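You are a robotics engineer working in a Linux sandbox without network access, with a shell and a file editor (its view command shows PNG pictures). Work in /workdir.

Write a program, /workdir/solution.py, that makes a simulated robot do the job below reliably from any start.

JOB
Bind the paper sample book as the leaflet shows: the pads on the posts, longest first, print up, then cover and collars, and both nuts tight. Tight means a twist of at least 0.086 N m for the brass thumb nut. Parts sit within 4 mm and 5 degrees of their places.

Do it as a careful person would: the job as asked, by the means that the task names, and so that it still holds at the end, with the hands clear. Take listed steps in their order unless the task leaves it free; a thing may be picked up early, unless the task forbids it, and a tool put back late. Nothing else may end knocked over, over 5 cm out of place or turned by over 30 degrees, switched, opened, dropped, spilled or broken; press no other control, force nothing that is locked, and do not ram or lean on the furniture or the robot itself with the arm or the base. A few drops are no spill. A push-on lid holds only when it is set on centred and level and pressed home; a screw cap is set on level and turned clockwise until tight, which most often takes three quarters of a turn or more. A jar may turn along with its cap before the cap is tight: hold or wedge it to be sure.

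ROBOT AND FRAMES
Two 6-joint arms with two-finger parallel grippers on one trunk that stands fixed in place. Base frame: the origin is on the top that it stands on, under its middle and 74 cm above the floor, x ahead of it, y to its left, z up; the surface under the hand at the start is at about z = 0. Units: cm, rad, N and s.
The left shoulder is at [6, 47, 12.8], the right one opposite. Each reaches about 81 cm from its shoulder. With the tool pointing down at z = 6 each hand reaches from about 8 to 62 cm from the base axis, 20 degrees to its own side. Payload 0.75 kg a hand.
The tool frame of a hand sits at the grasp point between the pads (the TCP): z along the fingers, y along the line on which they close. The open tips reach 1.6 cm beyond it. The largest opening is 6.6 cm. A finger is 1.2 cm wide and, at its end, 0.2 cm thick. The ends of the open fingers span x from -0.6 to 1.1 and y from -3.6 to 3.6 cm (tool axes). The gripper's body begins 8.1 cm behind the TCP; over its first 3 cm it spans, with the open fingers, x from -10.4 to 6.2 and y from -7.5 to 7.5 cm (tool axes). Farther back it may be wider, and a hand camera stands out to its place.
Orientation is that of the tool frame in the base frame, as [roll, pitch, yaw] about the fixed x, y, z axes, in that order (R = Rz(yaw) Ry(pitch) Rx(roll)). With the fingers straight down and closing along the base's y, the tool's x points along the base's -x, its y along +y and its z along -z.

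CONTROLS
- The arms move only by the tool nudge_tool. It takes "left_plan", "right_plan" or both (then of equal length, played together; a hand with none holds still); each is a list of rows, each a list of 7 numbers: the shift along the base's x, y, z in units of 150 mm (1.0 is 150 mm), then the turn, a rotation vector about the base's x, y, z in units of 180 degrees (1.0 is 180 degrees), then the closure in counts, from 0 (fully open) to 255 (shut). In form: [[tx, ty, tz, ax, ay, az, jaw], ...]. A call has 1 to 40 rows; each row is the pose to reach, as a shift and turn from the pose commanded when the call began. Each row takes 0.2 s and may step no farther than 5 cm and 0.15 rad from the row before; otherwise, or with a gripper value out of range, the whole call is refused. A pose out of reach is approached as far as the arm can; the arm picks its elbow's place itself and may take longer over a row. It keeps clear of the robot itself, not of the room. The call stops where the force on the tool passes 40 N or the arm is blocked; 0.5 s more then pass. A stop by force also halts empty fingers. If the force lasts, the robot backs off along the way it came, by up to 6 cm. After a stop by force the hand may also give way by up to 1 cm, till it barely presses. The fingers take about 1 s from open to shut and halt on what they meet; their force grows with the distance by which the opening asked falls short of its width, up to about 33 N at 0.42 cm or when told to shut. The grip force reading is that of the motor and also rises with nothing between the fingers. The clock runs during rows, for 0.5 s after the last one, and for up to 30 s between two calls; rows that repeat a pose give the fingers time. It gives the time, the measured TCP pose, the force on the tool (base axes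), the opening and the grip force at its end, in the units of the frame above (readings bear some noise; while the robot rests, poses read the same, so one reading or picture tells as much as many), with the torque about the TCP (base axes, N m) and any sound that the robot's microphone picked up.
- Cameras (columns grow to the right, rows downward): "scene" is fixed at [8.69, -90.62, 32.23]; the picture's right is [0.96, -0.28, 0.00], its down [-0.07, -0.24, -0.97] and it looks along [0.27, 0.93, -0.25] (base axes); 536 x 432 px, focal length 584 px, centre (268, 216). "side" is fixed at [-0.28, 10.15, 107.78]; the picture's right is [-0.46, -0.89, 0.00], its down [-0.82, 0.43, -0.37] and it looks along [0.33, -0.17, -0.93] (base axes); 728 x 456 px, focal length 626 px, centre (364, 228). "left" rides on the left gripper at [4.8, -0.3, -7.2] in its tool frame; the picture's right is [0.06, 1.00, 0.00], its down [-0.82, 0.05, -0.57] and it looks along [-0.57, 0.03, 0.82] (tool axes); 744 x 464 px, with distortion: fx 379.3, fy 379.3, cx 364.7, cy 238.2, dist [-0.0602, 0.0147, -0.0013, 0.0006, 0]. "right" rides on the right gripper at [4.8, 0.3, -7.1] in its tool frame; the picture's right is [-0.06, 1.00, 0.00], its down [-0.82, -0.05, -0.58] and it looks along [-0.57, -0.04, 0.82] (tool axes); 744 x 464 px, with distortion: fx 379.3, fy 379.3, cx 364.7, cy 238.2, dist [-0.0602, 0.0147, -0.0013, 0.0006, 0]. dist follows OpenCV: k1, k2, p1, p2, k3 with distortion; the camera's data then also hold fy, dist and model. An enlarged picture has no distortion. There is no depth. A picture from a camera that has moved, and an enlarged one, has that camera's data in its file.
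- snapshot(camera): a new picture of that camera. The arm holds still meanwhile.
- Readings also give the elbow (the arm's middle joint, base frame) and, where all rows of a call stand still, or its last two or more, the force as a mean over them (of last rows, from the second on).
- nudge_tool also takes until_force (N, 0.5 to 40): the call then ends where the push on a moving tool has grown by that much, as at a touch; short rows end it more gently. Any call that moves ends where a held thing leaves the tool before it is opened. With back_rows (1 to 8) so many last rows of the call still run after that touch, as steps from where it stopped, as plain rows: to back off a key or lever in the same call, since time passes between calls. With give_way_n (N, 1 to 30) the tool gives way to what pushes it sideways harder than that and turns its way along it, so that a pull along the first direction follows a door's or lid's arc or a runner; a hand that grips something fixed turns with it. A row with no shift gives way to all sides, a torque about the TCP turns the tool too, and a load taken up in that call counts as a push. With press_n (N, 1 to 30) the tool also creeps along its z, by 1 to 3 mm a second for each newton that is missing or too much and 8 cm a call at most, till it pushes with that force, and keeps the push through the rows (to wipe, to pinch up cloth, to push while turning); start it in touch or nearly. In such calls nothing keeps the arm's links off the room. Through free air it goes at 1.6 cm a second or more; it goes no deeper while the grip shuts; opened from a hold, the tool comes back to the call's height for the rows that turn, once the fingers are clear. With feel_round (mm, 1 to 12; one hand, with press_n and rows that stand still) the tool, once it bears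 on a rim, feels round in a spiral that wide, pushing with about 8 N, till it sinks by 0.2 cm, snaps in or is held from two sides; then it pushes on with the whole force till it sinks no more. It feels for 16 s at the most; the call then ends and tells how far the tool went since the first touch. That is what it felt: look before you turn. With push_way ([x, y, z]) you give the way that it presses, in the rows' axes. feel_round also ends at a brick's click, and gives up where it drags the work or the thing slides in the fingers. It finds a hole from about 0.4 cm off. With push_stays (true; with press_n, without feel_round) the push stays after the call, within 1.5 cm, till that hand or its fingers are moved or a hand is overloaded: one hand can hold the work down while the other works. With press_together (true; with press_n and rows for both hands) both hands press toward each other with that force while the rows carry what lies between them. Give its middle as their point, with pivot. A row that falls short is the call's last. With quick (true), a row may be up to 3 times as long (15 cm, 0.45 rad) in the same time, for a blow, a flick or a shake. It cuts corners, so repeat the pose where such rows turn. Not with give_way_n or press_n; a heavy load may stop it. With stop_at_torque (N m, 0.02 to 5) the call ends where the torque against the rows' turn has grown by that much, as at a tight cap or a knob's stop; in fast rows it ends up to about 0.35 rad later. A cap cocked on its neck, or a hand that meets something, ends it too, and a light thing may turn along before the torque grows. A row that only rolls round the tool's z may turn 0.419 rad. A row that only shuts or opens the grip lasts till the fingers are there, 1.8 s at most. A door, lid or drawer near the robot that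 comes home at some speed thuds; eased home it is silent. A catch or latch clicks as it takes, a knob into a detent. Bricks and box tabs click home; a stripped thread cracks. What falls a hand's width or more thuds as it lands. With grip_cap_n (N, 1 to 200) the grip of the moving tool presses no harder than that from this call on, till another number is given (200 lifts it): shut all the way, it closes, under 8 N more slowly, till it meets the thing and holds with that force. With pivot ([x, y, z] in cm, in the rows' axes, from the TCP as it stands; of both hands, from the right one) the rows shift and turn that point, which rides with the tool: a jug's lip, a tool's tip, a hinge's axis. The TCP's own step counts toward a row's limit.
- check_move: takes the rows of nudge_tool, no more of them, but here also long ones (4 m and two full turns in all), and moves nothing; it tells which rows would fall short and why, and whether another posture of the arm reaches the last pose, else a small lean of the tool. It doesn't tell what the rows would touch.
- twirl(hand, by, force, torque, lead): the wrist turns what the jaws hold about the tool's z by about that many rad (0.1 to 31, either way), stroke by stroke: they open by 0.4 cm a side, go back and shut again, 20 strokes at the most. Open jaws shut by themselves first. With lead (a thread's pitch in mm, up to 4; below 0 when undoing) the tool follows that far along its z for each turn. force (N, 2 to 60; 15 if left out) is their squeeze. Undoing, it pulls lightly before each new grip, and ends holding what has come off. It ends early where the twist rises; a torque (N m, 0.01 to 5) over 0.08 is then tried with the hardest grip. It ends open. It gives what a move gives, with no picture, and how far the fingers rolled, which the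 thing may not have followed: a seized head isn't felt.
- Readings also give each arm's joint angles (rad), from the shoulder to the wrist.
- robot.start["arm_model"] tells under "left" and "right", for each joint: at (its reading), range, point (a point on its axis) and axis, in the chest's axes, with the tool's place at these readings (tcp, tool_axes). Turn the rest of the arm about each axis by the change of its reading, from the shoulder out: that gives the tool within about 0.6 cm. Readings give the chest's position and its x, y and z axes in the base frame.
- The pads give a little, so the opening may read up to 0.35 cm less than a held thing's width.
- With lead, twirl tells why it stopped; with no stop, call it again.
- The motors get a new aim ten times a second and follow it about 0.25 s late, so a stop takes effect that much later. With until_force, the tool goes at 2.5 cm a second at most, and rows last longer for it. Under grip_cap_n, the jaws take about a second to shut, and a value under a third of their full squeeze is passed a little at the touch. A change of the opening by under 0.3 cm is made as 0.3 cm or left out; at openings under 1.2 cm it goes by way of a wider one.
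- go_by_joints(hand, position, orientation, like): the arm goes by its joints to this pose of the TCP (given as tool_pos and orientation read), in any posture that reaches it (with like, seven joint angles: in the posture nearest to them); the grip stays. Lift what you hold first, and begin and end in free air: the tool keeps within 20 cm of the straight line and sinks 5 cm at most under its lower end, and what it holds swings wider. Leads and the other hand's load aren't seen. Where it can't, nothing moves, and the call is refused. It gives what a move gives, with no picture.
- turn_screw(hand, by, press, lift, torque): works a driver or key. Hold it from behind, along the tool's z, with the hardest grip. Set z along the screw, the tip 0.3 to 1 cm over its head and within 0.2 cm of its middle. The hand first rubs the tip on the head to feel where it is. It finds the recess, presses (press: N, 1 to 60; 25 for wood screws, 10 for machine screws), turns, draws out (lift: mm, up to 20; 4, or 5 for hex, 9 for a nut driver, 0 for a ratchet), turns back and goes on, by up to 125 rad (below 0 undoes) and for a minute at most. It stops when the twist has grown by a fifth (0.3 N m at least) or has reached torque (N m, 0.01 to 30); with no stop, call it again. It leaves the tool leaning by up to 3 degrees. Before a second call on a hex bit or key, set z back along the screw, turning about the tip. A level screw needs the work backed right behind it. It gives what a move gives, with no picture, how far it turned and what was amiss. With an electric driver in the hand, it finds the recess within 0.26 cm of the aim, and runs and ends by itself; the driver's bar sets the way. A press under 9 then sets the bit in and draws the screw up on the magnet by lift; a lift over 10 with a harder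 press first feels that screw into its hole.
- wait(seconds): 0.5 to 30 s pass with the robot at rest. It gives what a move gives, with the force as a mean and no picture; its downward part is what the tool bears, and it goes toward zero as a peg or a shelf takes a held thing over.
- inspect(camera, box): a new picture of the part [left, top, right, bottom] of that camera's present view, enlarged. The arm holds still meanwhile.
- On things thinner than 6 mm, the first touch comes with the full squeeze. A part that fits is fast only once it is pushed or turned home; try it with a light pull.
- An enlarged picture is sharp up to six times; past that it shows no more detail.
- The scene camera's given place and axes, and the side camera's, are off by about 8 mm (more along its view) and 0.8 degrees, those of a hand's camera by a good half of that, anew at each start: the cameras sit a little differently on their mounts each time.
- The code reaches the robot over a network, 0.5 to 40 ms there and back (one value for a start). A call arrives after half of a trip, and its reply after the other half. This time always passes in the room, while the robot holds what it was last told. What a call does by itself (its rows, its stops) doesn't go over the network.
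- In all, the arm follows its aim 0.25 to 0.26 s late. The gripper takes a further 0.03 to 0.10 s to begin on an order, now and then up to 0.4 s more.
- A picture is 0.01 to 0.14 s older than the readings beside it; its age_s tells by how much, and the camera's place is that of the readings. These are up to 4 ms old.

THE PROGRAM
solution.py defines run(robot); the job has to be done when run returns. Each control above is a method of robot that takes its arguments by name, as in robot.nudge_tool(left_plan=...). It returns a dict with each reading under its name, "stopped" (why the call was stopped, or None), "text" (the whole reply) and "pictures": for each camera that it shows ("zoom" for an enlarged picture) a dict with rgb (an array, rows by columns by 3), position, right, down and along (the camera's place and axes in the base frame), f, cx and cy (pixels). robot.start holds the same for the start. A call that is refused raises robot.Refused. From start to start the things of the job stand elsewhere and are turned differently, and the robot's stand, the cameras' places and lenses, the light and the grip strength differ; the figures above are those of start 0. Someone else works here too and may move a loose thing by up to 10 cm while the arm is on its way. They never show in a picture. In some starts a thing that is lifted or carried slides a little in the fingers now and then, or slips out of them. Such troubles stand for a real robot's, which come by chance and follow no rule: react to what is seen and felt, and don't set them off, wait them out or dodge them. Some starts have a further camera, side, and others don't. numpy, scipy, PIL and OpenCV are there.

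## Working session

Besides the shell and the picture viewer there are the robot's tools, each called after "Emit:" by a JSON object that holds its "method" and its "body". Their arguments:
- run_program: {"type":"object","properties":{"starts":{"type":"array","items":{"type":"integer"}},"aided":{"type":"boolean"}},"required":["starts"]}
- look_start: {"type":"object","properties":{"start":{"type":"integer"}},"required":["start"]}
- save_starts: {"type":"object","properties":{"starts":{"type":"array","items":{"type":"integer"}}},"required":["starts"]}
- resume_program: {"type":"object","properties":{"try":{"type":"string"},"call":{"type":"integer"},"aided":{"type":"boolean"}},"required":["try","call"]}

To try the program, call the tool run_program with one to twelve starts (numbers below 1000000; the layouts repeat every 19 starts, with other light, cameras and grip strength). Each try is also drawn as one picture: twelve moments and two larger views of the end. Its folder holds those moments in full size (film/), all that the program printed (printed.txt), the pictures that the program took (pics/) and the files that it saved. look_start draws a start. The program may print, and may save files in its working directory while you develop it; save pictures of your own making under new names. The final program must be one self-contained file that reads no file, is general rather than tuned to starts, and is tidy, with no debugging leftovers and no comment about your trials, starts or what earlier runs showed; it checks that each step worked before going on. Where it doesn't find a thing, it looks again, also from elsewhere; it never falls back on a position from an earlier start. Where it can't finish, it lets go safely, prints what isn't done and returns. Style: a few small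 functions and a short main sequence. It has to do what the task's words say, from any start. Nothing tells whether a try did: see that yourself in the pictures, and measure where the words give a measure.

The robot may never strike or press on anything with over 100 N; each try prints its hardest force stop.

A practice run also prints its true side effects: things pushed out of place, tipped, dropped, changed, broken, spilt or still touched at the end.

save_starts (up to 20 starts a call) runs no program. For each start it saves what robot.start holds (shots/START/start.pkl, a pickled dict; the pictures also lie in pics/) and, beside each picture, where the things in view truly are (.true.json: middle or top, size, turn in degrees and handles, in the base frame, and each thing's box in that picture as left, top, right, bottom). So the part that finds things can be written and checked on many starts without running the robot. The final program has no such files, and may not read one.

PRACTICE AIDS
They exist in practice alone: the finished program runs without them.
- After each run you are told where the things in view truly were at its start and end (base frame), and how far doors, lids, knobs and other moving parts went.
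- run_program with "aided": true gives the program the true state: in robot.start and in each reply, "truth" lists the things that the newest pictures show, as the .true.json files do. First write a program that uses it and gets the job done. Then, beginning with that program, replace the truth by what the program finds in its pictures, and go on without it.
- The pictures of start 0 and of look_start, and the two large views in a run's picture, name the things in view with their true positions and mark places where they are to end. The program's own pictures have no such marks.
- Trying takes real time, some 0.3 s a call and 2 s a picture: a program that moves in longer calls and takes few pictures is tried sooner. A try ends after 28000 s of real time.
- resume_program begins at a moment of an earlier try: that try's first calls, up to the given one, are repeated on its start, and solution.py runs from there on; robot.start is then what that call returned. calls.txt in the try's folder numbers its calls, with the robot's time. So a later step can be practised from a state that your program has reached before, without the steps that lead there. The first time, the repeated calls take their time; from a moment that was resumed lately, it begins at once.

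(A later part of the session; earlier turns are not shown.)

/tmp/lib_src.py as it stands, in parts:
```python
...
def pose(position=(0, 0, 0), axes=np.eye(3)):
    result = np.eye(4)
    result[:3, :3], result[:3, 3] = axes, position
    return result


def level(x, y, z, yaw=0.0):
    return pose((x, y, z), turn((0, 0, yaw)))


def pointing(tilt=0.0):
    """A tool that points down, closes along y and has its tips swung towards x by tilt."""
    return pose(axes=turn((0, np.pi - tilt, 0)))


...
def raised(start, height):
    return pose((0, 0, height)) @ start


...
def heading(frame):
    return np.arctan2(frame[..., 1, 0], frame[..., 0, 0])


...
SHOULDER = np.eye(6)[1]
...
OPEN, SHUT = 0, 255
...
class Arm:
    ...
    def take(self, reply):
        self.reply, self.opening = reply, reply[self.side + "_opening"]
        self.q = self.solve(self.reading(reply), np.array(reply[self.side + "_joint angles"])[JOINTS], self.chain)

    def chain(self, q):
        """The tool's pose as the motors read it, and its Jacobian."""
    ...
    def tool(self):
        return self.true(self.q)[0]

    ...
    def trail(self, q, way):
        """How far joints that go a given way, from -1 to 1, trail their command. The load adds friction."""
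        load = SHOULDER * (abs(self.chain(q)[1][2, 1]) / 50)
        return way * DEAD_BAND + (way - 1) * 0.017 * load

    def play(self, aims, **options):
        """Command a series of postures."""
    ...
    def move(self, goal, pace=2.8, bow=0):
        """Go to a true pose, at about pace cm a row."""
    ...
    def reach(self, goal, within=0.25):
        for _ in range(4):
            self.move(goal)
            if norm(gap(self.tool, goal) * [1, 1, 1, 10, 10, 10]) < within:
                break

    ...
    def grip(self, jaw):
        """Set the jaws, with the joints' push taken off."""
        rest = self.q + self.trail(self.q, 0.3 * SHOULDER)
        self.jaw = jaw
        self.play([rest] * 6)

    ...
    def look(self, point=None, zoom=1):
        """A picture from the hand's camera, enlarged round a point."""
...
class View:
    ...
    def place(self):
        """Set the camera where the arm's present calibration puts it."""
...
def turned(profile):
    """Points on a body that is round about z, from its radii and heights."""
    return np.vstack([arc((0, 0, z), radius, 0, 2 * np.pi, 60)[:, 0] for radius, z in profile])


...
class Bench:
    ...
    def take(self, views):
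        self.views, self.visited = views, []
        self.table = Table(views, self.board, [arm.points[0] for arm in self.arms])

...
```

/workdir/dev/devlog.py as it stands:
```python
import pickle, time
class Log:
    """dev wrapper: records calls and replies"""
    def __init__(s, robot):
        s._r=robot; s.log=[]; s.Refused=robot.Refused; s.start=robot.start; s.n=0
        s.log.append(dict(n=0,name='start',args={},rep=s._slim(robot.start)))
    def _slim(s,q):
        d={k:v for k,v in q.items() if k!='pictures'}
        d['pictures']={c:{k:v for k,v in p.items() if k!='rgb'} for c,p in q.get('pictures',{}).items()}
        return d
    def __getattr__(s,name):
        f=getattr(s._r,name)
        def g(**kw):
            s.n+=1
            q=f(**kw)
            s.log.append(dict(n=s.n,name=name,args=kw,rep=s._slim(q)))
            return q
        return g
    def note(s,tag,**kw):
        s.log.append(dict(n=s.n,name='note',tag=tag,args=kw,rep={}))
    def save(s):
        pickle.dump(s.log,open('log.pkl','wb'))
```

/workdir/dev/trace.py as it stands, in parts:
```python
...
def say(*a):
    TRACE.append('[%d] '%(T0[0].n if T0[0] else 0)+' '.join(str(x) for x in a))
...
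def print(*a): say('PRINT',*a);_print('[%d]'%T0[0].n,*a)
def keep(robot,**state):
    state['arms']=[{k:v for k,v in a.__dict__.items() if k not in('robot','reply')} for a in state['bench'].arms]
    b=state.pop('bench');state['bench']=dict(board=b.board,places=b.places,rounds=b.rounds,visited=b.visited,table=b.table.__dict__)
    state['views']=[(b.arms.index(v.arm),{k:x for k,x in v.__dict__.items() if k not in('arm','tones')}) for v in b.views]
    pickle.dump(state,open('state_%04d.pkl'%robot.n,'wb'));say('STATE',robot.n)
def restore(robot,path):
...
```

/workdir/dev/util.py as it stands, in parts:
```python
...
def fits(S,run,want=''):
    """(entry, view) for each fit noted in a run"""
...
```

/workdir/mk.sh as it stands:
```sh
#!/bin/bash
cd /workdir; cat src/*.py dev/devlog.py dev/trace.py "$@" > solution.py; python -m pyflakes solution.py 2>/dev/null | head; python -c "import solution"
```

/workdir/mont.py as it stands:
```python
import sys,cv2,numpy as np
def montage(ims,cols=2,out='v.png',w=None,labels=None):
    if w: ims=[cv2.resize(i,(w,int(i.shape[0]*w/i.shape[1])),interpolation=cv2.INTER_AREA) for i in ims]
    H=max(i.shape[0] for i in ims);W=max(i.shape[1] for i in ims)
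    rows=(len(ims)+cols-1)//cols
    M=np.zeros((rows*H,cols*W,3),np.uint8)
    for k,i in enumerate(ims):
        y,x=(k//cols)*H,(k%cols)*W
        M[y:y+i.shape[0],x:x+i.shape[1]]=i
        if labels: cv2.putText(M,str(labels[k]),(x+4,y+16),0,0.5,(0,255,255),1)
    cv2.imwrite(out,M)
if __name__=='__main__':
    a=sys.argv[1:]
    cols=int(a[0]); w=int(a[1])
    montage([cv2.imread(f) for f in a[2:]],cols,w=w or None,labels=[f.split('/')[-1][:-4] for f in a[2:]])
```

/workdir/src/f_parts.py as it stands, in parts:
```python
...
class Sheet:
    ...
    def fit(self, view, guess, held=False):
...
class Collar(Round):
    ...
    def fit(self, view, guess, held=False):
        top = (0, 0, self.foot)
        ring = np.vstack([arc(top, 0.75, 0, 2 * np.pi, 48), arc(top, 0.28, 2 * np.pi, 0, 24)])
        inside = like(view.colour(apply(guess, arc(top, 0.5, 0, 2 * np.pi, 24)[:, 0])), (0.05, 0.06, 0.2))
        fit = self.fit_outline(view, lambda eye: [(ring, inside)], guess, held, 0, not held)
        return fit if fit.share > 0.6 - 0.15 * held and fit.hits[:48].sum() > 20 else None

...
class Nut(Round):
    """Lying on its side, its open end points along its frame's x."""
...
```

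View /workdir/v.png

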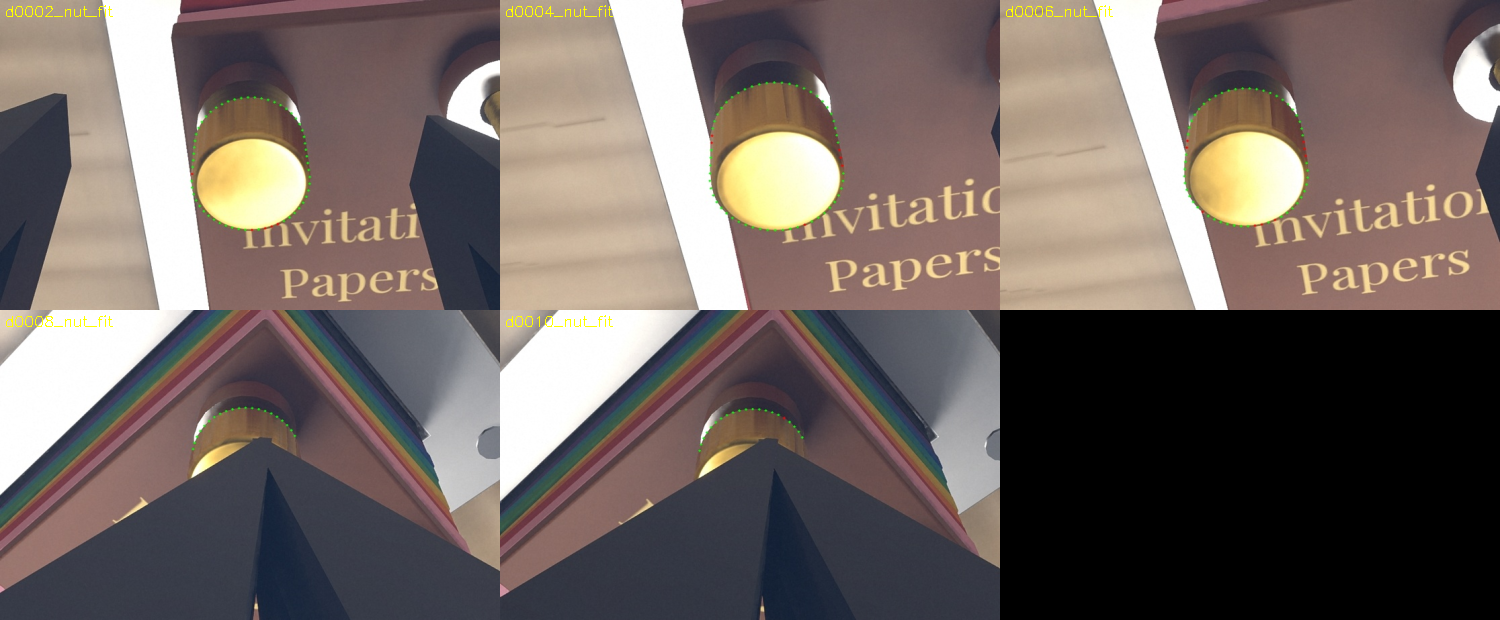

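```bash
cd /workdir && cat > dev/test5.py <<'E'

ROLL=np.eye(6)[5]
def roll(arm,angle,step=0.14,**o):
    base=arm.q+arm.slack
    n=min(40,int(abs(angle-arm.q[5])/step)+1)
    arm.play([base+ROLL*(angle-arm.q[5])*(k+1)/n for k in range(n)],**o)
def main(robot):
    bench,st=restore(robot,'/workdir/st40_nut.pkl')
    arm=bench.arms[0];part=Nut();place=arm.tool@arm.held;arm.slack=arm.trail(arm.q,1)*SHOULDER
    def note(t): say(t,arm.tool[:3,3].round(2),np.degrees(np.arccos(-arm.tool[2,2])).round(1),arm.q[5].round(2),arm.reply['left_wrist_force'],arm.reply['left_moment'],arm.opening,arm.reply['time'],arm.reply['text'].split('chest axes')[1].split('\n')[1:])
    for k in range(8):
        try: roll(arm,-2.7,stop_at_torque=0.1)
        except Mishap as m:
            note('STOP');keep(robot,bench=bench,place=place);break
        note('turned')
        arm.grip(150);note('open')
        f=part.fit(arm.look(place[:3,3],3),place)
        if f: place=raised(place,f.pose[2,3]-place[2,3])
        roll(arm,2.7);note('back')
        goal=level(*place[:3,3],heading(arm.tool)+np.pi)@pointing()@pose((0,0,-1.25))
        arm.reach(goal,0.2);note('centred')
        arm.grip(SHUT);note('shut')
E
./mk.sh dev/test5.py
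```

```text
(no output)
```

Emit:
{"method": "resume_program", "body": {"try": "runs/018_start40", "call": 511}}

```text
start 40: the program ran to its end; ended at 945 s after 52 calls; force stops 0; side effects: wj book nut is still touched; picture: runs/020_start40/film.png
truly, at the start (base frame, cm): black sample pad middle [25.1, -32.0, 1.7], turned -109.0 degrees; purple sample pad middle [34.6, 53.7, 1.7], turned -97.0 degrees; blue sample pad middle [32.4, 36.6, 1.7], turned -97.0 degrees; teal sample pad middle [30.6, -15.7, 1.7], turned -109.0 degrees; green sample pad middle [33.5, 45.2, 1.7], turned -97.0 degrees; yellow sample pad middle [33.3, -7.5, 1.7], turned -109.0 degrees; orange sample pad middle [27.9, -23.9, 1.7], turned -109.0 degrees; red sample pad middle [31.3, 28.1, 1.7], turned -97.0 degrees; pink sample pad middle [47.7, 34.2, 1.7], turned -92.0 degrees; leather cover middle [47.4, 25.7, 1.7], turned -92.0 degrees; steel collar middle [20.1, 3.0, 0.3], turned -12.0 degrees; steel collar middle [43.0, 0.6, 0.3], turned -57.0 degrees; brass thumb nut middle [44.9, -21.1, 0.7], turned 88.0 degrees; brass thumb nut middle [29.7, 0.6, 0.6], turned -164.0 degrees; back board middle [31.3, 10.0, 4.4], turned -90.0 degrees; leaflet middle [63.6, 5.9, 13.3], turned -93.0 degrees
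truly, at the end (base frame, cm): black sample pad middle [31.7, 10.0, 1.4], turned -90.0 degrees; purple sample pad middle [32.4, 10.0, 2.0], turned -89.0 degrees; blue sample pad middle [33.2, 10.0, 2.6], turned -89.0 degrees; teal sample pad middle [34.0, 10.1, 3.2], turned -90.0 degrees; green sample pad middle [34.7, 10.1, 3.8], turned -90.0 degrees; yellow sample pad middle [35.5, 9.9, 4.4], turned -89.0 degrees; orange sample pad middle [36.2, 10.0, 5.0], turned -89.0 degrees; red sample pad middle [36.9, 10.1, 5.6], turned -91.0 degrees; pink sample pad middle [37.7, 10.0, 6.2], turned -88.0 degrees; leather cover middle [38.5, 10.1, 6.7], turned -90.0 degrees; steel collar middle [40.5, 11.9, 7.3], turned 68.0 degrees; steel collar middle [40.5, 8.3, 7.3], turned -70.0 degrees; brass thumb nut middle [44.9, -21.1, 0.7], turned 88.0 degrees; brass thumb nut middle [40.5, 11.9, 8.2], turned 172.0 degrees; back board middle [31.3, 10.1, 4.4], turned -90.0 degrees; ribbed rest middle [47.6, 29.9, 0.7], turned -92.0 degrees
```

```bash
cd /workdir && cat runs/020_start40/trace.txt | grep -v grip | cut -c1-260; python mont.py 3 500 $(ls runs/020_start40/*.jpg); tail -1 runs/020_start40/calls.txt
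```

```text
[1] turned [40.61 11.69  9.37] 2.0 -2.69 [-7.0, 5.5, 4.4] [-0.19, -0.27, 0.0] 1.3 784.2 []
[2] open [40.51 11.8   9.  ] 2.7 -2.69 [-4.1, 3.1, -2.1] [-0.14, -0.1, 0.0] 2.7 786.0 []
[3]   fit ok 0.62 [ 0.1  0.6 -0.5] [ 0. -0. -0.] at [40.61 11.76  8.59]
[4] back [40.53 11.82  9.01] 2.8 2.69 [-3.8, 5.2, -0.9] [-0.07, -0.09, 0.01] 2.7 794.4 []
[6] centred [40.57 11.75  9.77] 0.2 2.7 [7.7, -6.8, 0.5] [0.1, 0.14, 0.01] 2.7 796.7 []
[7] shut [40.55 11.75  9.72] 0.4 2.69 [3.2, -1.5, 2.3] [0.12, 0.09, 0.0] 1.38 798.5 []
[8] turned [40.54 11.69  9.7 ] 0.9 -2.68 [3.9, -3.6, 4.9] [0.13, 0.12, 0.03] 1.38 806.8 []
[9] open [40.64 11.71  9.5 ] 1.0 -2.69 [1.2, -0.6, 0.9] [-0.06, -0.07, -0.01] 2.67 808.6 []
[10]   fit ok 0.73 [-0.   0.5 -0.6] [ 0. -0.  0.] at [40.6  11.76  8.53]
[11] back [40.59 11.57  9.77] 0.6 2.68 [1.9, -2.2, 1.0] [0.13, 0.1, 0.0] 2.67 817.0 []
[13] centred [40.6  11.73  9.86] 0.2 2.68 [6.5, -8.3, 0.3] [-0.06, -0.14, 0.01] 2.67 819.3 []
[14] shut [40.58 11.73  9.89] 0.2 2.68 [-5.0, 3.7, 0.0] [-0.1, -0.16, -0.01] 1.4 821.0 []
[15] turned [40.59 11.72  9.83] 0.8 -2.69 [2.4, -3.0, 4.4] [0.2, 0.06, 0.04] 1.4 829.4 []
[16] open [40.67 11.6   9.82] 0.7 -2.7 [1.4, -2.7, 0.5] [0.14, 0.08, 0.01] 2.7 831.1 []
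[17]   fit ok 0.93 [ 0.1  0.8 -0.7] [0. 0. 0.] at [40.62 11.78  8.46]
[18] back [40.71 11.6   9.51] 0.9 2.68 [3.7, -4.5, 1.5] [0.11, 0.1, -0.03] 2.7 839.8 []
[19] centred [40.65 11.77  9.58] 0.2 2.69 [7.7, -7.5, 1.5] [0.11, 0.13, 0.0] 2.7 840.9 []
[20] shut [40.58 11.71  9.6 ] 0.0 2.69 [-3.4, 1.2, -0.3] [-0.07, -0.06, -0.03] 1.43 842.7 []
[21] turned [40.57 11.67  9.54] 0.9 -2.68 [1.7, -3.7, 7.9] [0.26, 0.15, 0.01] 1.43 851.0 []
[22] open [40.72 11.6   9.52] 0.7 -2.68 [-3.8, 4.3, -1.2] [-0.09, -0.16, 0.01] 2.73 852.8 []
[23]   fit ok 0.78 [-0.1  0.2 -0.6] [ 0. -0.  0.] at [40.59 11.72  8.4 ]
[24] back [40.84 11.57  9.21] 0.9 2.68 [3.4, -3.1, 0.2] [0.05, -0.03, 0.0] 2.73 861.2 []
[26] centred [40.58 11.7   9.58] 0.1 2.69 [5.4, -6.0, -0.9] [-0.14, -0.04, 0.01] 2.73 863.5 []
[27] shut [40.57 11.71  9.59] 0.2 2.68 [1.7, -2.2, -0.1] [0.09, 0.04, 0.03] 1.4 865.2 []
[28] turned [40.57 11.69  9.52] 0.8 -2.68 [3.7, -2.7, 8.0] [0.25, 0.16, 0.03] 1.4 873.6 []
[29] open [40.6  11.67  9.53] 0.7 -2.69 [-1.7, 2.2, 0.2] [0.03, -0.03, -0.01] 2.7 875.3 []
[30]   fit ok 0.83 [ 0.   0.6 -0.9] [ 0. -0.  0.] at [40.61 11.77  8.3 ]
[31] back [40.75 11.52  9.23] 1.0 2.68 [2.1, -3.3, 0.3] [0.05, 0.0, 0.01] 2.7 883.7 []
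[35] centred [40.64 11.73  9.61] 0.2 2.69 [3.6, -3.7, 1.9] [0.13, 0.07, 0.03] 2.7 888.4 []
[36] shut [40.6  11.72  9.54] 0.1 2.69 [-3.1, 2.8, -0.7] [-0.11, -0.17, 0.0] 1.4 890.1 []
[37] turned [40.59 11.62  9.47] 0.6 -2.68 [2.1, -4.7, 4.9] [0.19, 0.08, 0.07] 1.38 898.5 []
[38] open [40.72 11.68  9.52] 0.9 -2.69 [-4.0, 4.6, -1.8] [-0.09, 0.02, -0.04] 2.67 900.2 []
[39]   fit ok 0.68 [-0.1 -0.3 -0.5] [ 0. -0.  0.] at [40.59 11.68  8.25]
[40] back [40.88 11.58  9.18] 0.7 2.68 [2.6, -1.5, -0.3] [-0.01, -0.04, -0.03] 2.67 908.8 []
[43] centred [40.63 11.76  9.54] 0.2 2.68 [7.2, -7.6, 0.3] [0.08, 0.12, 0.02] 2.67 912.3 []
[44] shut [40.56 11.72  9.44] 0.2 2.68 [-2.2, 0.8, 0.9] [0.01, -0.07, -0.04] 1.38 914.0 []
[45] turned [40.52 11.68  9.4 ] 1.1 -2.69 [1.6, -4.0, 4.8] [0.17, 0.09, 0.04] 1.35 922.8 []
[46] open [40.72 11.64  9.47] 1.2 -2.69 [-5.4, 4.9, -2.1] [-0.08, -0.15, 0.01] 2.75 924.5 []
[47]   fit ok 0.75 [ 0.   0.2 -0.6] [ 0. -0.  0.] at [40.6  11.73  8.19]
[48] back [40.7  11.58  8.85] 1.4 2.68 [0.2, 1.0, -1.3] [-0.08, -0.15, -0.03] 2.75 932.9 []
[50] centred [40.71 11.78  9.43] 0.0 2.69 [7.5, -7.2, -0.1] [0.02, 0.09, 0.0] 2.75 935.2 []
[51] shut [40.59 11.73  9.37] 0.2 2.68 [-2.9, 2.0, 0.0] [-0.09, -0.09, 0.0] 1.4 937.0 []
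[52] STOP [40.61 11.69  9.48] 1.4 0.03 [2.6, -2.8, -0.3] [0.23, 0.08, -0.13] 1.4 945.0 ['stopped in row 20 (left hand): the torque grew by the amount asked; the commanded pose is now the measured one']
[52] STATE 52
563 945.0 s nudge_tool
```

View /workdir/v.png

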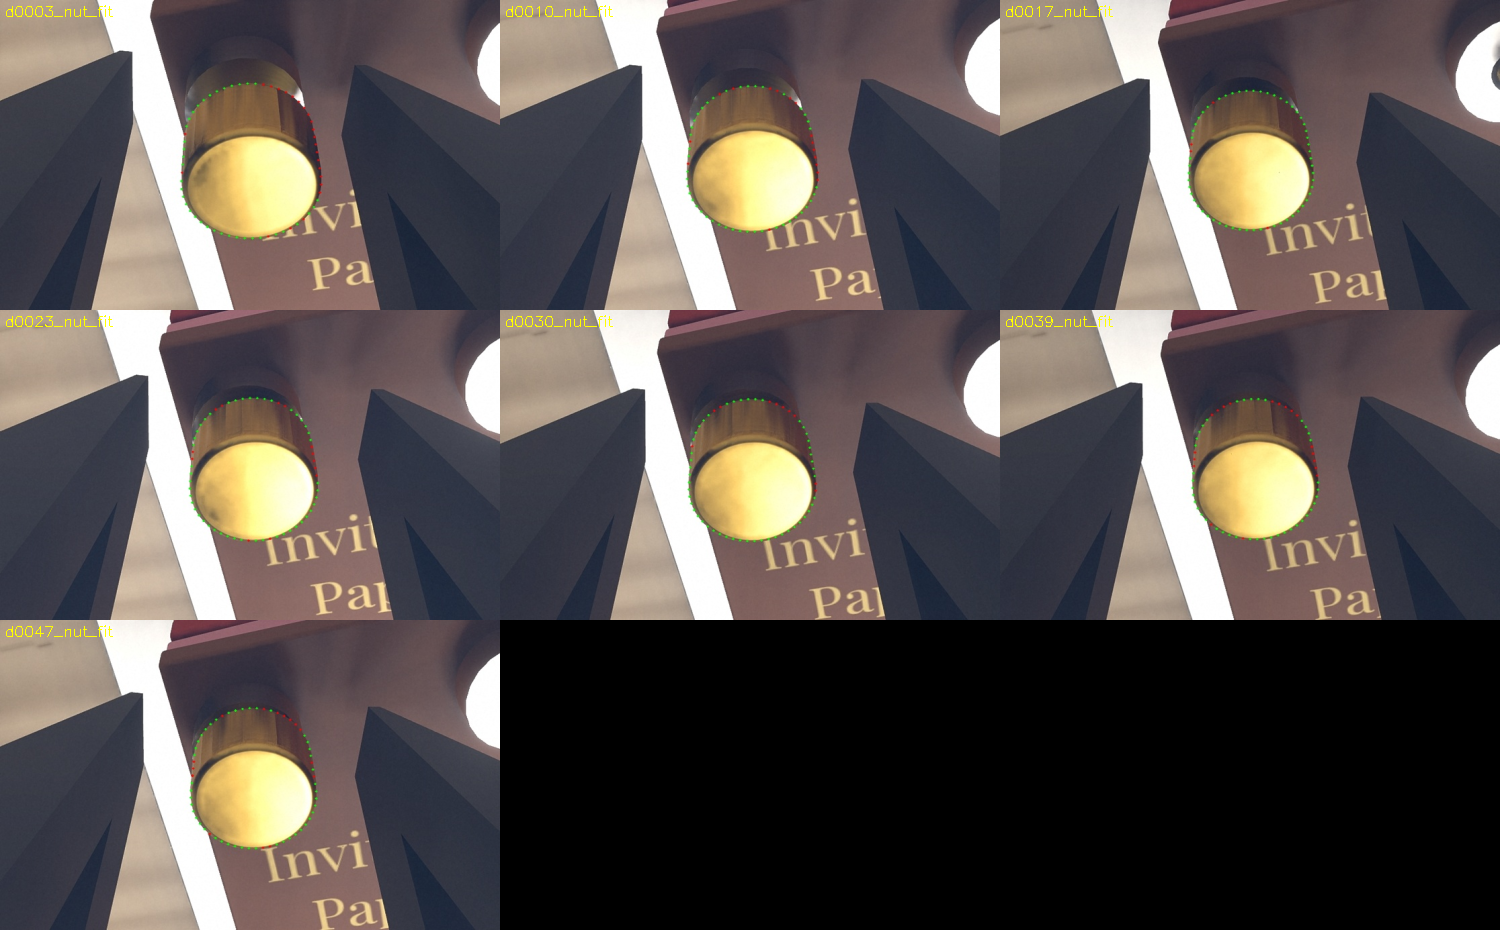

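```bash
cd /workdir && cp runs/020_start40/state_0052.pkl st40_tight.pkl; cat > dev/test6.py <<'E'

ROLL=np.eye(6)[5]
def main(robot):
    bench,st=restore(robot,'/workdir/st40_tight.pkl')
    arm=bench.arms[0];part=Nut();place=st['place']
    def note(t): say(t,arm.tool[:3,3].round(2),arm.q[5].round(4),arm.reply['left_wrist_force'],arm.reply['left_moment'],arm.opening,arm.reply['text'].split('chest axes')[1].split('\n')[1:])
    note('start')
    for k in range(3):
        arm.take(robot.wait(seconds=0.5));note('wait')
    for k in range(45):
        z=arm.chain(arm.q)[0][:3,2]*(0.02 if k<20 else 0.1)/np.pi
        arm.take(robot.nudge_tool(left_plan=[[0,0,0,*z,255]]));note(k)
    arm.grip(150);note('open');arm.move(raised(arm.tool,3))
    part.fit(arm.look(place[:3,3],3),place)
E
./mk.sh dev/test6.py
```

```text
(no output)
```

Emit:
{"method": "resume_program", "body": {"try": "runs/020_start40", "call": 563}}

```text
start 40: the program ran to its end; ended at 985 s after 51 calls; force stops 0; side effects: none; picture: runs/021_start40/film.png
truly, at the start (base frame, cm): black sample pad middle [25.1, -32.0, 1.7], turned -109.0 degrees; purple sample pad middle [34.6, 53.7, 1.7], turned -97.0 degrees; blue sample pad middle [32.4, 36.6, 1.7], turned -97.0 degrees; teal sample pad middle [30.6, -15.7, 1.7], turned -109.0 degrees; green sample pad middle [33.5, 45.2, 1.7], turned -97.0 degrees; yellow sample pad middle [33.3, -7.5, 1.7], turned -109.0 degrees; orange sample pad middle [27.9, -23.9, 1.7], turned -109.0 degrees; red sample pad middle [31.3, 28.1, 1.7], turned -97.0 degrees; pink sample pad middle [47.7, 34.2, 1.7], turned -92.0 degrees; leather cover middle [47.4, 25.7, 1.7], turned -92.0 degrees; steel collar middle [20.1, 3.0, 0.3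], turned -12.0 degrees; steel collar middle [43.0, 0.6, 0.3], turned -57.0 degrees; brass thumb nut middle [44.9, -21.1, 0.7], turned 88.0 degrees; brass thumb nut middle [29.7, 0.6, 0.6], turned -164.0 degrees; back board middle [31.3, 10.0, 4.4], turned -90.0 degrees; leaflet middle [63.6, 5.9, 13.3], turned -93.0 degrees
truly, at the end (base frame, cm): black sample pad middle [31.6, 10.0, 1.3], turned -90.0 degrees; purple sample pad middle [32.4, 9.9, 1.9], turned -89.0 degrees; blue sample pad middle [33.1, 10.0, 2.5], turned -89.0 degrees; teal sample pad middle [33.9, 10.1, 3.1], turned -90.0 degrees; green sample pad middle [34.7, 10.1, 3.7], turned -90.0 degrees; yellow sample pad middle [35.4, 9.9, 4.3], turned -89.0 degrees; orange sample pad middle [36.1, 10.0, 4.9], turned -89.0 degrees; red sample pad middle [36.9, 10.1, 5.5], turned -91.0 degrees; pink sample pad middle [37.6, 10.0, 6.1], turned -89.0 degrees; leather cover middle [38.4, 10.1, 6.6], turned -91.0 degrees; steel collar middle [40.4, 11.9, 7.1], turned 62.0 degrees; steel collar middle [40.4, 8.3, 7.2], turned -69.0 degrees; brass thumb nut middle [44.9, -21.1, 0.7], turned 88.0 degrees; brass thumb nut middle [40.5, 11.8, 8.0], turned 97.0 degrees; back board middle [31.3, 10.0, 4.4], turned -90.0 degrees; ribbed rest middle [47.6, 29.9, 0.7], turned -92.0 degrees
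```

```bash
cd /workdir && cat runs/021_start40/trace.txt | grep -v grip | cut -c1-160 | awk 'NR<26 || NR%2==0'
```

```text
[0] start [40.62 11.69  9.46] 0.0323 [3.0, -3.6, 0.7] [0.2, 0.07, -0.08] 1.4 ['stopped in row 20 (left hand): the torque grew by the amount asked; the commanded
[1] wait [40.61 11.69  9.44] 0.0383 [2.5, -3.1, -0.4] [0.15, 0.1, -0.05] 1.4 []
[2] wait [40.61 11.69  9.43] 0.0384 [2.2, -2.3, -0.7] [0.15, 0.07, -0.06] 1.4 []
[3] wait [40.6  11.69  9.42] 0.0385 [1.8, -2.1, -1.2] [0.17, 0.1, 0.04] 1.4 []
[4] 0 [40.6  11.7   9.37] 0.0331 [4.6, -5.3, -0.5] [0.18, 0.15, 0.12] 1.4 []
[5] 1 [40.59 11.7   9.36] 0.0135 [1.7, -1.5, -0.6] [0.09, -0.02, 0.12] 1.4 []
[6] 2 [40.59 11.7   9.36] -0.0039 [2.4, -2.8, 1.8] [0.18, 0.06, 0.12] 1.4 []
[7] 3 [40.59 11.7   9.36] -0.0245 [2.0, -3.5, 2.0] [0.19, 0.09, 0.16] 1.4 []
[8] 4 [40.59 11.7   9.36] -0.0427 [2.0, -3.5, 1.8] [0.2, -0.01, 0.14] 1.4 []
[9] 5 [40.59 11.7   9.35] -0.0604 [5.6, -6.3, 6.6] [0.24, 0.08, 0.17] 1.4 []
[10] 6 [40.57 11.71  9.37] -0.0799 [-4.0, 3.3, -4.4] [-0.18, -0.17, 0.15] 1.4 []
[11] 7 [40.56 11.72  9.37] -0.1066 [1.5, -3.7, -0.7] [0.18, 0.07, 0.15] 1.4 []
[12] 8 [40.56 11.72  9.36] -0.1222 [2.6, -4.0, 1.0] [0.18, 0.07, 0.15] 1.4 []
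[13] 9 [40.56 11.72  9.36] -0.14 [2.6, -2.4, 1.7] [0.2, 0.06, 0.17] 1.4 []
[14] 10 [40.56 11.72  9.36] -0.1597 [2.8, -2.8, 1.0] [0.19, 0.03, 0.14] 1.4 []
[15] 11 [40.57 11.72  9.37] -0.1861 [3.0, -2.2, 0.9] [0.21, -0.04, 0.14] 1.4 []
[16] 12 [40.57 11.72  9.37] -0.2047 [-2.6, 0.4, -1.4] [0.08, -0.15, 0.14] 1.4 []
[17] 13 [40.56 11.72  9.37] -0.2248 [-2.7, 1.8, -2.4] [0.07, -0.2, 0.14] 1.4 []
[18] 14 [40.57 11.71  9.37] -0.2454 [-2.9, 0.9, -1.0] [0.1, -0.12, 0.16] 1.4 []
[19] 15 [40.58 11.71  9.37] -0.2652 [-3.5, 3.0, -3.9] [-0.03, -0.25, 0.17] 1.4 []
[20] 16 [40.58 11.71  9.37] -0.2857 [-2.1, 1.4, -2.0] [0.07, -0.11, 0.19] 1.4 []
[21] 17 [40.58 11.71  9.37] -0.3014 [-1.7, 1.6, -1.6] [0.09, -0.15, 0.13] 1.4 []
[22] 18 [40.58 11.7   9.37] -0.3249 [-1.3, 0.8, -0.7] [0.12, -0.12, 0.16] 1.4 []
[23] 19 [40.58 11.7   9.37] -0.3436 [-2.9, 0.8, -1.5] [0.07, -0.14, 0.15] 1.4 []
[24] 20 [40.55 11.71  9.42] -0.4443 [-0.4, 0.8, -2.1] [0.13, 0.03, 0.19] 1.4 []
[25] 21 [40.55 11.7   9.42] -0.5472 [-5.4, 3.1, -4.2] [0.05, -0.13, 0.15] 1.4 []
[27] 23 [40.55 11.7   9.42] -0.7468 [-1.8, -0.2, -3.7] [0.14, -0.06, 0.21] 1.4 []
[29] 25 [40.56 11.71  9.41] -0.9519 [-1.2, -0.1, -2.0] [0.01, 0.01, 0.16] 1.43 []
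[31] 27 [40.58 11.72  9.41] -1.1565 [-2.3, 1.5, -0.9] [0.01, -0.17, 0.14] 1.4 []
[33] 29 [40.58 11.72  9.4 ] -1.3609 [-1.9, 1.8, -1.6] [-0.08, -0.12, 0.12] 1.38 []
[35] 31 [40.62 11.76  9.4 ] -1.5567 [2.2, -1.5, -1.5] [0.12, -0.03, 0.19] 1.38 []
[37] 33 [40.64 11.78  9.4 ] -1.7574 [-2.8, 1.7, -3.1] [0.05, -0.09, 0.18] 1.38 []
[39] 35 [40.66 11.79  9.4 ] -1.9629 [0.8, -1.6, -2.2] [0.15, -0.01, 0.22] 1.38 []
[41] 37 [40.7  11.82  9.42] -2.1599 [-0.7, 3.1, -3.2] [0.02, 0.05, 0.27] 1.4 []
[43] 39 [40.78 11.86  9.58] -2.3755 [0.9, 2.0, -1.8] [0.19, 0.01, 0.03] 1.4 []
[45] 41 [40.89 11.82  9.77] -2.5721 [0.4, 1.8, -2.4] [0.03, -0.04, 0.2] 1.32 []
[47] 43 [41.01 11.84  9.77] -2.7835 [4.0, -2.0, 0.6] [0.07, 0.01, 0.01] 1.2 []
[49] open [40.76 11.81  9.79] -2.888 [-1.4, 2.1, -1.2] [-0.07, -0.14, -0.01] 2.7 []
```

```bash
cd /workdir && cat > dev/test6.py <<'E'

ROLL=np.eye(6)[5]
def main(robot):
    bench,st=restore(robot,'/workdir/st40_tight.pkl')
    arm=bench.arms[0];part=Nut();place=st['place']
    for k in range(24):
        z=arm.chain(arm.q)[0][:3,2]*0.035/np.pi;m=[]
        for j in range(4):
            arm.take(robot.nudge_tool(left_plan=[[0,0,0,*z,255]]));m.append(arm.reply['left_moment'])
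        say(k,arm.q[5].round(2),np.round(np.array(m)@arm.chain(arm.q)[0][:3,2]*-1,2),np.mean(np.array(m)@arm.chain(arm.q)[0][:3,2]*-1).round(3))
    arm.grip(150);arm.move(raised(arm.tool,3))
    part.fit(arm.look(place[:3,3],3),place)
E
./mk.sh dev/test6.py
```

```text
(no output)
```

Emit:
{"method": "resume_program", "body": {"try": "runs/020_start40", "call": 562}}

```text
start 40: the program ran to its end; ended at 1013 s after 99 calls; force stops 0; side effects: none; picture: runs/022_start40/film.png
truly, at the start (base frame, cm): black sample pad middle [25.1, -32.0, 1.7], turned -109.0 degrees; purple sample pad middle [34.6, 53.7, 1.7], turned -97.0 degrees; blue sample pad middle [32.4, 36.6, 1.7], turned -97.0 degrees; teal sample pad middle [30.6, -15.7, 1.7], turned -109.0 degrees; green sample pad middle [33.5, 45.2, 1.7], turned -97.0 degrees; yellow sample pad middle [33.3, -7.5, 1.7], turned -109.0 degrees; orange sample pad middle [27.9, -23.9, 1.7], turned -109.0 degrees; red sample pad middle [31.3, 28.1, 1.7], turned -97.0 degrees; pink sample pad middle [47.7, 34.2, 1.7], turned -92.0 degrees; leather cover middle [47.4, 25.7, 1.7], turned -92.0 degrees; steel collar middle [20.1, 3.0, 0.3], turned -12.0 degrees; steel collar middle [43.0, 0.6, 0.3], turned -57.0 degrees; brass thumb nut middle [44.9, -21.1, 0.7], turned 88.0 degrees; brass thumb nut middle [29.7, 0.6, 0.6], turned -164.0 degrees; back board middle [31.3, 10.0, 4.4], turned -90.0 degrees; leaflet middle [63.6, 5.9, 13.3], turned -93.0 degrees
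truly, at the end (base frame, cm): black sample pad middle [31.7, 10.0, 1.3], turned -90.0 degrees; purple sample pad middle [32.4, 9.9, 1.9], turned -89.0 degrees; blue sample pad middle [33.2, 9.9, 2.5], turned -89.0 degrees; teal sample pad middle [34.0, 10.1, 3.1], turned -90.0 degrees; green sample pad middle [34.7, 10.1, 3.7], turned -90.0 degrees; yellow sample pad middle [35.5, 9.9, 4.3], turned -89.0 degrees; orange sample pad middle [36.2, 10.0, 4.9], turned -90.0 degrees; red sample pad middle [37.0, 10.1, 5.5], turned -91.0 degrees; pink sample pad middle [37.7, 10.0, 6.1], turned -89.0 degrees; leather cover middle [38.5, 10.1, 6.6], turned -91.0 degrees; steel collar middle [40.5, 11.9, 7.1], turned 58.0 degrees; steel collar middle [40.5, 8.2, 7.2], turned -71.0 degrees; brass thumb nut middle [44.9, -21.1, 0.7], turned 88.0 degrees; brass thumb nut middle [40.5, 11.8, 8.0], turned 147.0 degrees; back board middle [31.3, 10.0, 4.4], turned -90.0 degrees; ribbed rest middle [47.6, 29.9, 0.7], turned -92.0 degrees
```

```bash
cd /workdir && cat runs/022_start40/trace.txt | grep -v grip | cut -c1-160
```

```text
[4] 0 2.55 [0.01 0.   0.03 0.02] 0.013
[8] 1 2.4 [0.01 0.01 0.01 0.02] 0.013
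[12] 2 2.26 [0.08 0.04 0.02 0.03] 0.045
[16] 3 2.12 [ 0.08  0.02 -0.01  0.03] 0.031
[20] 4 1.98 [0.02 0.04 0.03 0.06] 0.039
[24] 5 1.84 [0.08 0.04 0.06 0.05] 0.059
[28] 6 1.7 [0.02 0.03 0.01 0.09] 0.038
[32] 7 1.55 [0.04 0.05 0.09 0.06] 0.06
[36] 8 1.41 [0.07 0.05 0.05 0.05] 0.054
[40] 9 1.27 [0.08 0.05 0.08 0.07] 0.069
[44] 10 1.13 [0.06 0.06 0.04 0.07] 0.058
[48] 11 0.98 [0.04 0.06 0.08 0.09] 0.068
[52] 12 0.84 [0.1  0.1  0.09 0.08] 0.093
[56] 13 0.7 [0.09 0.12 0.1  0.09] 0.101
[60] 14 0.56 [0.1  0.09 0.13 0.1 ] 0.106
[64] 15 0.42 [0.1  0.13 0.13 0.13] 0.123
[68] 16 0.29 [0.14 0.13 0.11 0.16] 0.135
[72] 17 0.14 [0.17 0.14 0.14 0.11] 0.142
[76] 18 0.0 [0.14 0.13 0.16 0.13] 0.14
[80] 19 -0.15 [0.17 0.15 0.17 0.14] 0.158
[84] 20 -0.28 [0.15 0.17 0.17 0.19] 0.171
[88] 21 -0.43 [0.17 0.18 0.2  0.19] 0.185
[92] 22 -0.58 [0.14 0.16 0.17 0.13] 0.15
[96] 23 -0.72 [0.15 0.17 0.17 0.16] 0.161
[99]   fit ok 0.85 [-0.   0.4  0. ] [-0.  0.  0.] at [40.6  11.74  8.2 ]
```

```bash
cd /workdir && cat > an38.py <<'E'
from dev.util import *
S=lib()
A=[(e,v) for run in('runs/018_start40','runs/019_start40','runs/020_start40','runs/021_start40','runs/022_start40') for e,v in fits(S,run,'nut')]
A=[a for a in A if a[1].opening>1]
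for R,top,ch in [(.75,.6,.06),(.76,.6,.06),(.76,.6,.04),(.765,.6,.06),(.765,.6,.08),(.77,.6,.08)]:
  for lo in (-.35,-.38):
    S.Nut.HULL=S.turned([(R-ch,top),(R,top-ch),(R,lo),(R-.05,-.4),(.575,-.6)])
    out=[]
    for e,v in A:
        f=S.Nut().fit(v,e['pose'][0],'held' in e['name'])
        out.append((*f.pose[:3,3],f.share,np.minimum(abs(f.miss[f.shown]),2).mean()) if f else (0,0,0,0,2))
    o=np.array(out);print(R,ch,lo,o[:,3:].mean(0),'z',o[[0,1,2,4,-2,-1],2],'x',o[[4,8,9,10,-1],0])
E
python an38.py
```

```text
0.75 0.06 -0.35 [0.854 0.569] z [0.839 0.795 4.77  8.659 8.152 8.198] x [40.597 40.608 40.598 40.617 40.596]
0.75 0.06 -0.38 [0.793 0.66 ] z [0.792 0.749 4.722 8.611 8.1   8.153] x [40.633 40.566 40.567 40.587 40.601]
0.76 0.06 -0.35 [0.872 0.542] z [0.65  0.692 4.696 8.583 8.036 8.07 ] x [40.642 40.554 40.547 40.565 40.605]
0.76 0.06 -0.38 [0.813 0.621] z [0.599 0.646 4.648 8.534 7.979 8.023] x [40.679 40.513 40.517 40.536 40.609]
0.76 0.04 -0.35 [0.831 0.596] z [0.595 0.64  4.644 8.531 7.975 8.017] x [40.667 40.532 40.528 40.546 40.608]
0.76 0.04 -0.38 [0.785 0.677] z [0.55  0.594 4.595 8.482 7.923 7.977] x [40.703 40.477 40.497 40.515 40.612]
0.765 0.06 -0.35 [0.885 0.529] z [0.559 0.641 4.659 8.545 7.968 8.009] x [40.665 40.529 40.523 40.537 40.608]
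0.765 0.06 -0.38 [0.823 0.607] z [0.507 0.593 4.611 8.496 7.914 7.957] x [40.702 40.491 40.492 40.508 40.614]
0.765 0.08 -0.35 [0.891 0.521] z [0.613 0.686 4.711 8.598 8.022 8.063] x [40.641 40.557 40.544 40.56  40.605]
0.765 0.08 -0.38 [0.869 0.551] z [0.557 0.644 4.662 8.549 7.968 8.01 ] x [40.677 40.519 40.512 40.53  40.61 ]
0.77 0.08 -0.35 [0.891 0.517] z [0.519 0.637 4.673 8.56  7.962 8.   ] x [40.664 40.529 40.52  40.535 40.609]
0.77 0.08 -0.38 [0.878 0.536] z [0.462 0.592 4.624 8.511 7.904 7.947] x [40.7   40.492 40.486 40.502 40.615]
```

```bash
cd /workdir; ls; ls dev runs; wc -l src/*; cat mk.sh
```

```text
an1.py
an10.py
an11.py
an12.py
an13.py
an14.py
an15.py
an16.py
an17.py
an18.py
an2.py
an20.py
an21.py
an22.py
an23.py
an24.py
an25.py
an26.py
an27.py
an28.py
an29.py
an3.py
an30.py
an31.py
an32.py
an33.py
an34.py
an35.py
an36.py
an37.py
an38.py
an4.py
an5.py
an6.py
an7.py
an8.py
an9.py
cal.pkl
dev
fit5.pkl
lay1.py
lay2.py
lay3.py
mk.sh
mont.py
obs.pkl
pics
runs
shots
solution.py
src
src_v1
src_v2
st40_collars.pkl
st40_nut.pkl
st40_sheets.pkl
st40_tight.pkl
start0
tab.py
tab2.py
v.png
v1.png
dev:
calls.py
collect1.py
collect2.py
devlog.py
exp1.py
exp2.py
exp3.py
kin.py
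layouts.py
plot.py
simple.py
sub.py
test1.py
test2.py
test3.py
test4.py
test5.py
test6.py
trace.py
util.py

runs:
002_start1
004_start4
005_start4
006_start1
007_start20
008_start0
008_start2
009_start20
009_start22
009_start23
009_start25
009_start26
009_start27
009_start32
009_start33
009_start35
009_start37
010_start4
011_start38
011_start39
011_start40
011_start41
011_start42
011_start43
011_start44
011_start45
011_start46
011_start47
012_start40
013_start40
014_start40
015_start40
016_start40
017_start40
018_start40
019_start40
020_start40
021_start40
022_start40
   78 src/a_base.py
  197 src/b_arm.py
  180 src/c_view.py
  134 src/d_things.py
  118 src/e_survey.py
  150 src/f_parts.py
   67 src/g_plan.py
  104 src/h_handle.py
   44 src/i_main.py
 1072 total
#!/bin/bash
cd /workdir; cat src/*.py dev/devlog.py dev/trace.py "$@" > solution.py; python -m pyflakes solution.py 2>/dev/null | head; python -c "import solution"
```

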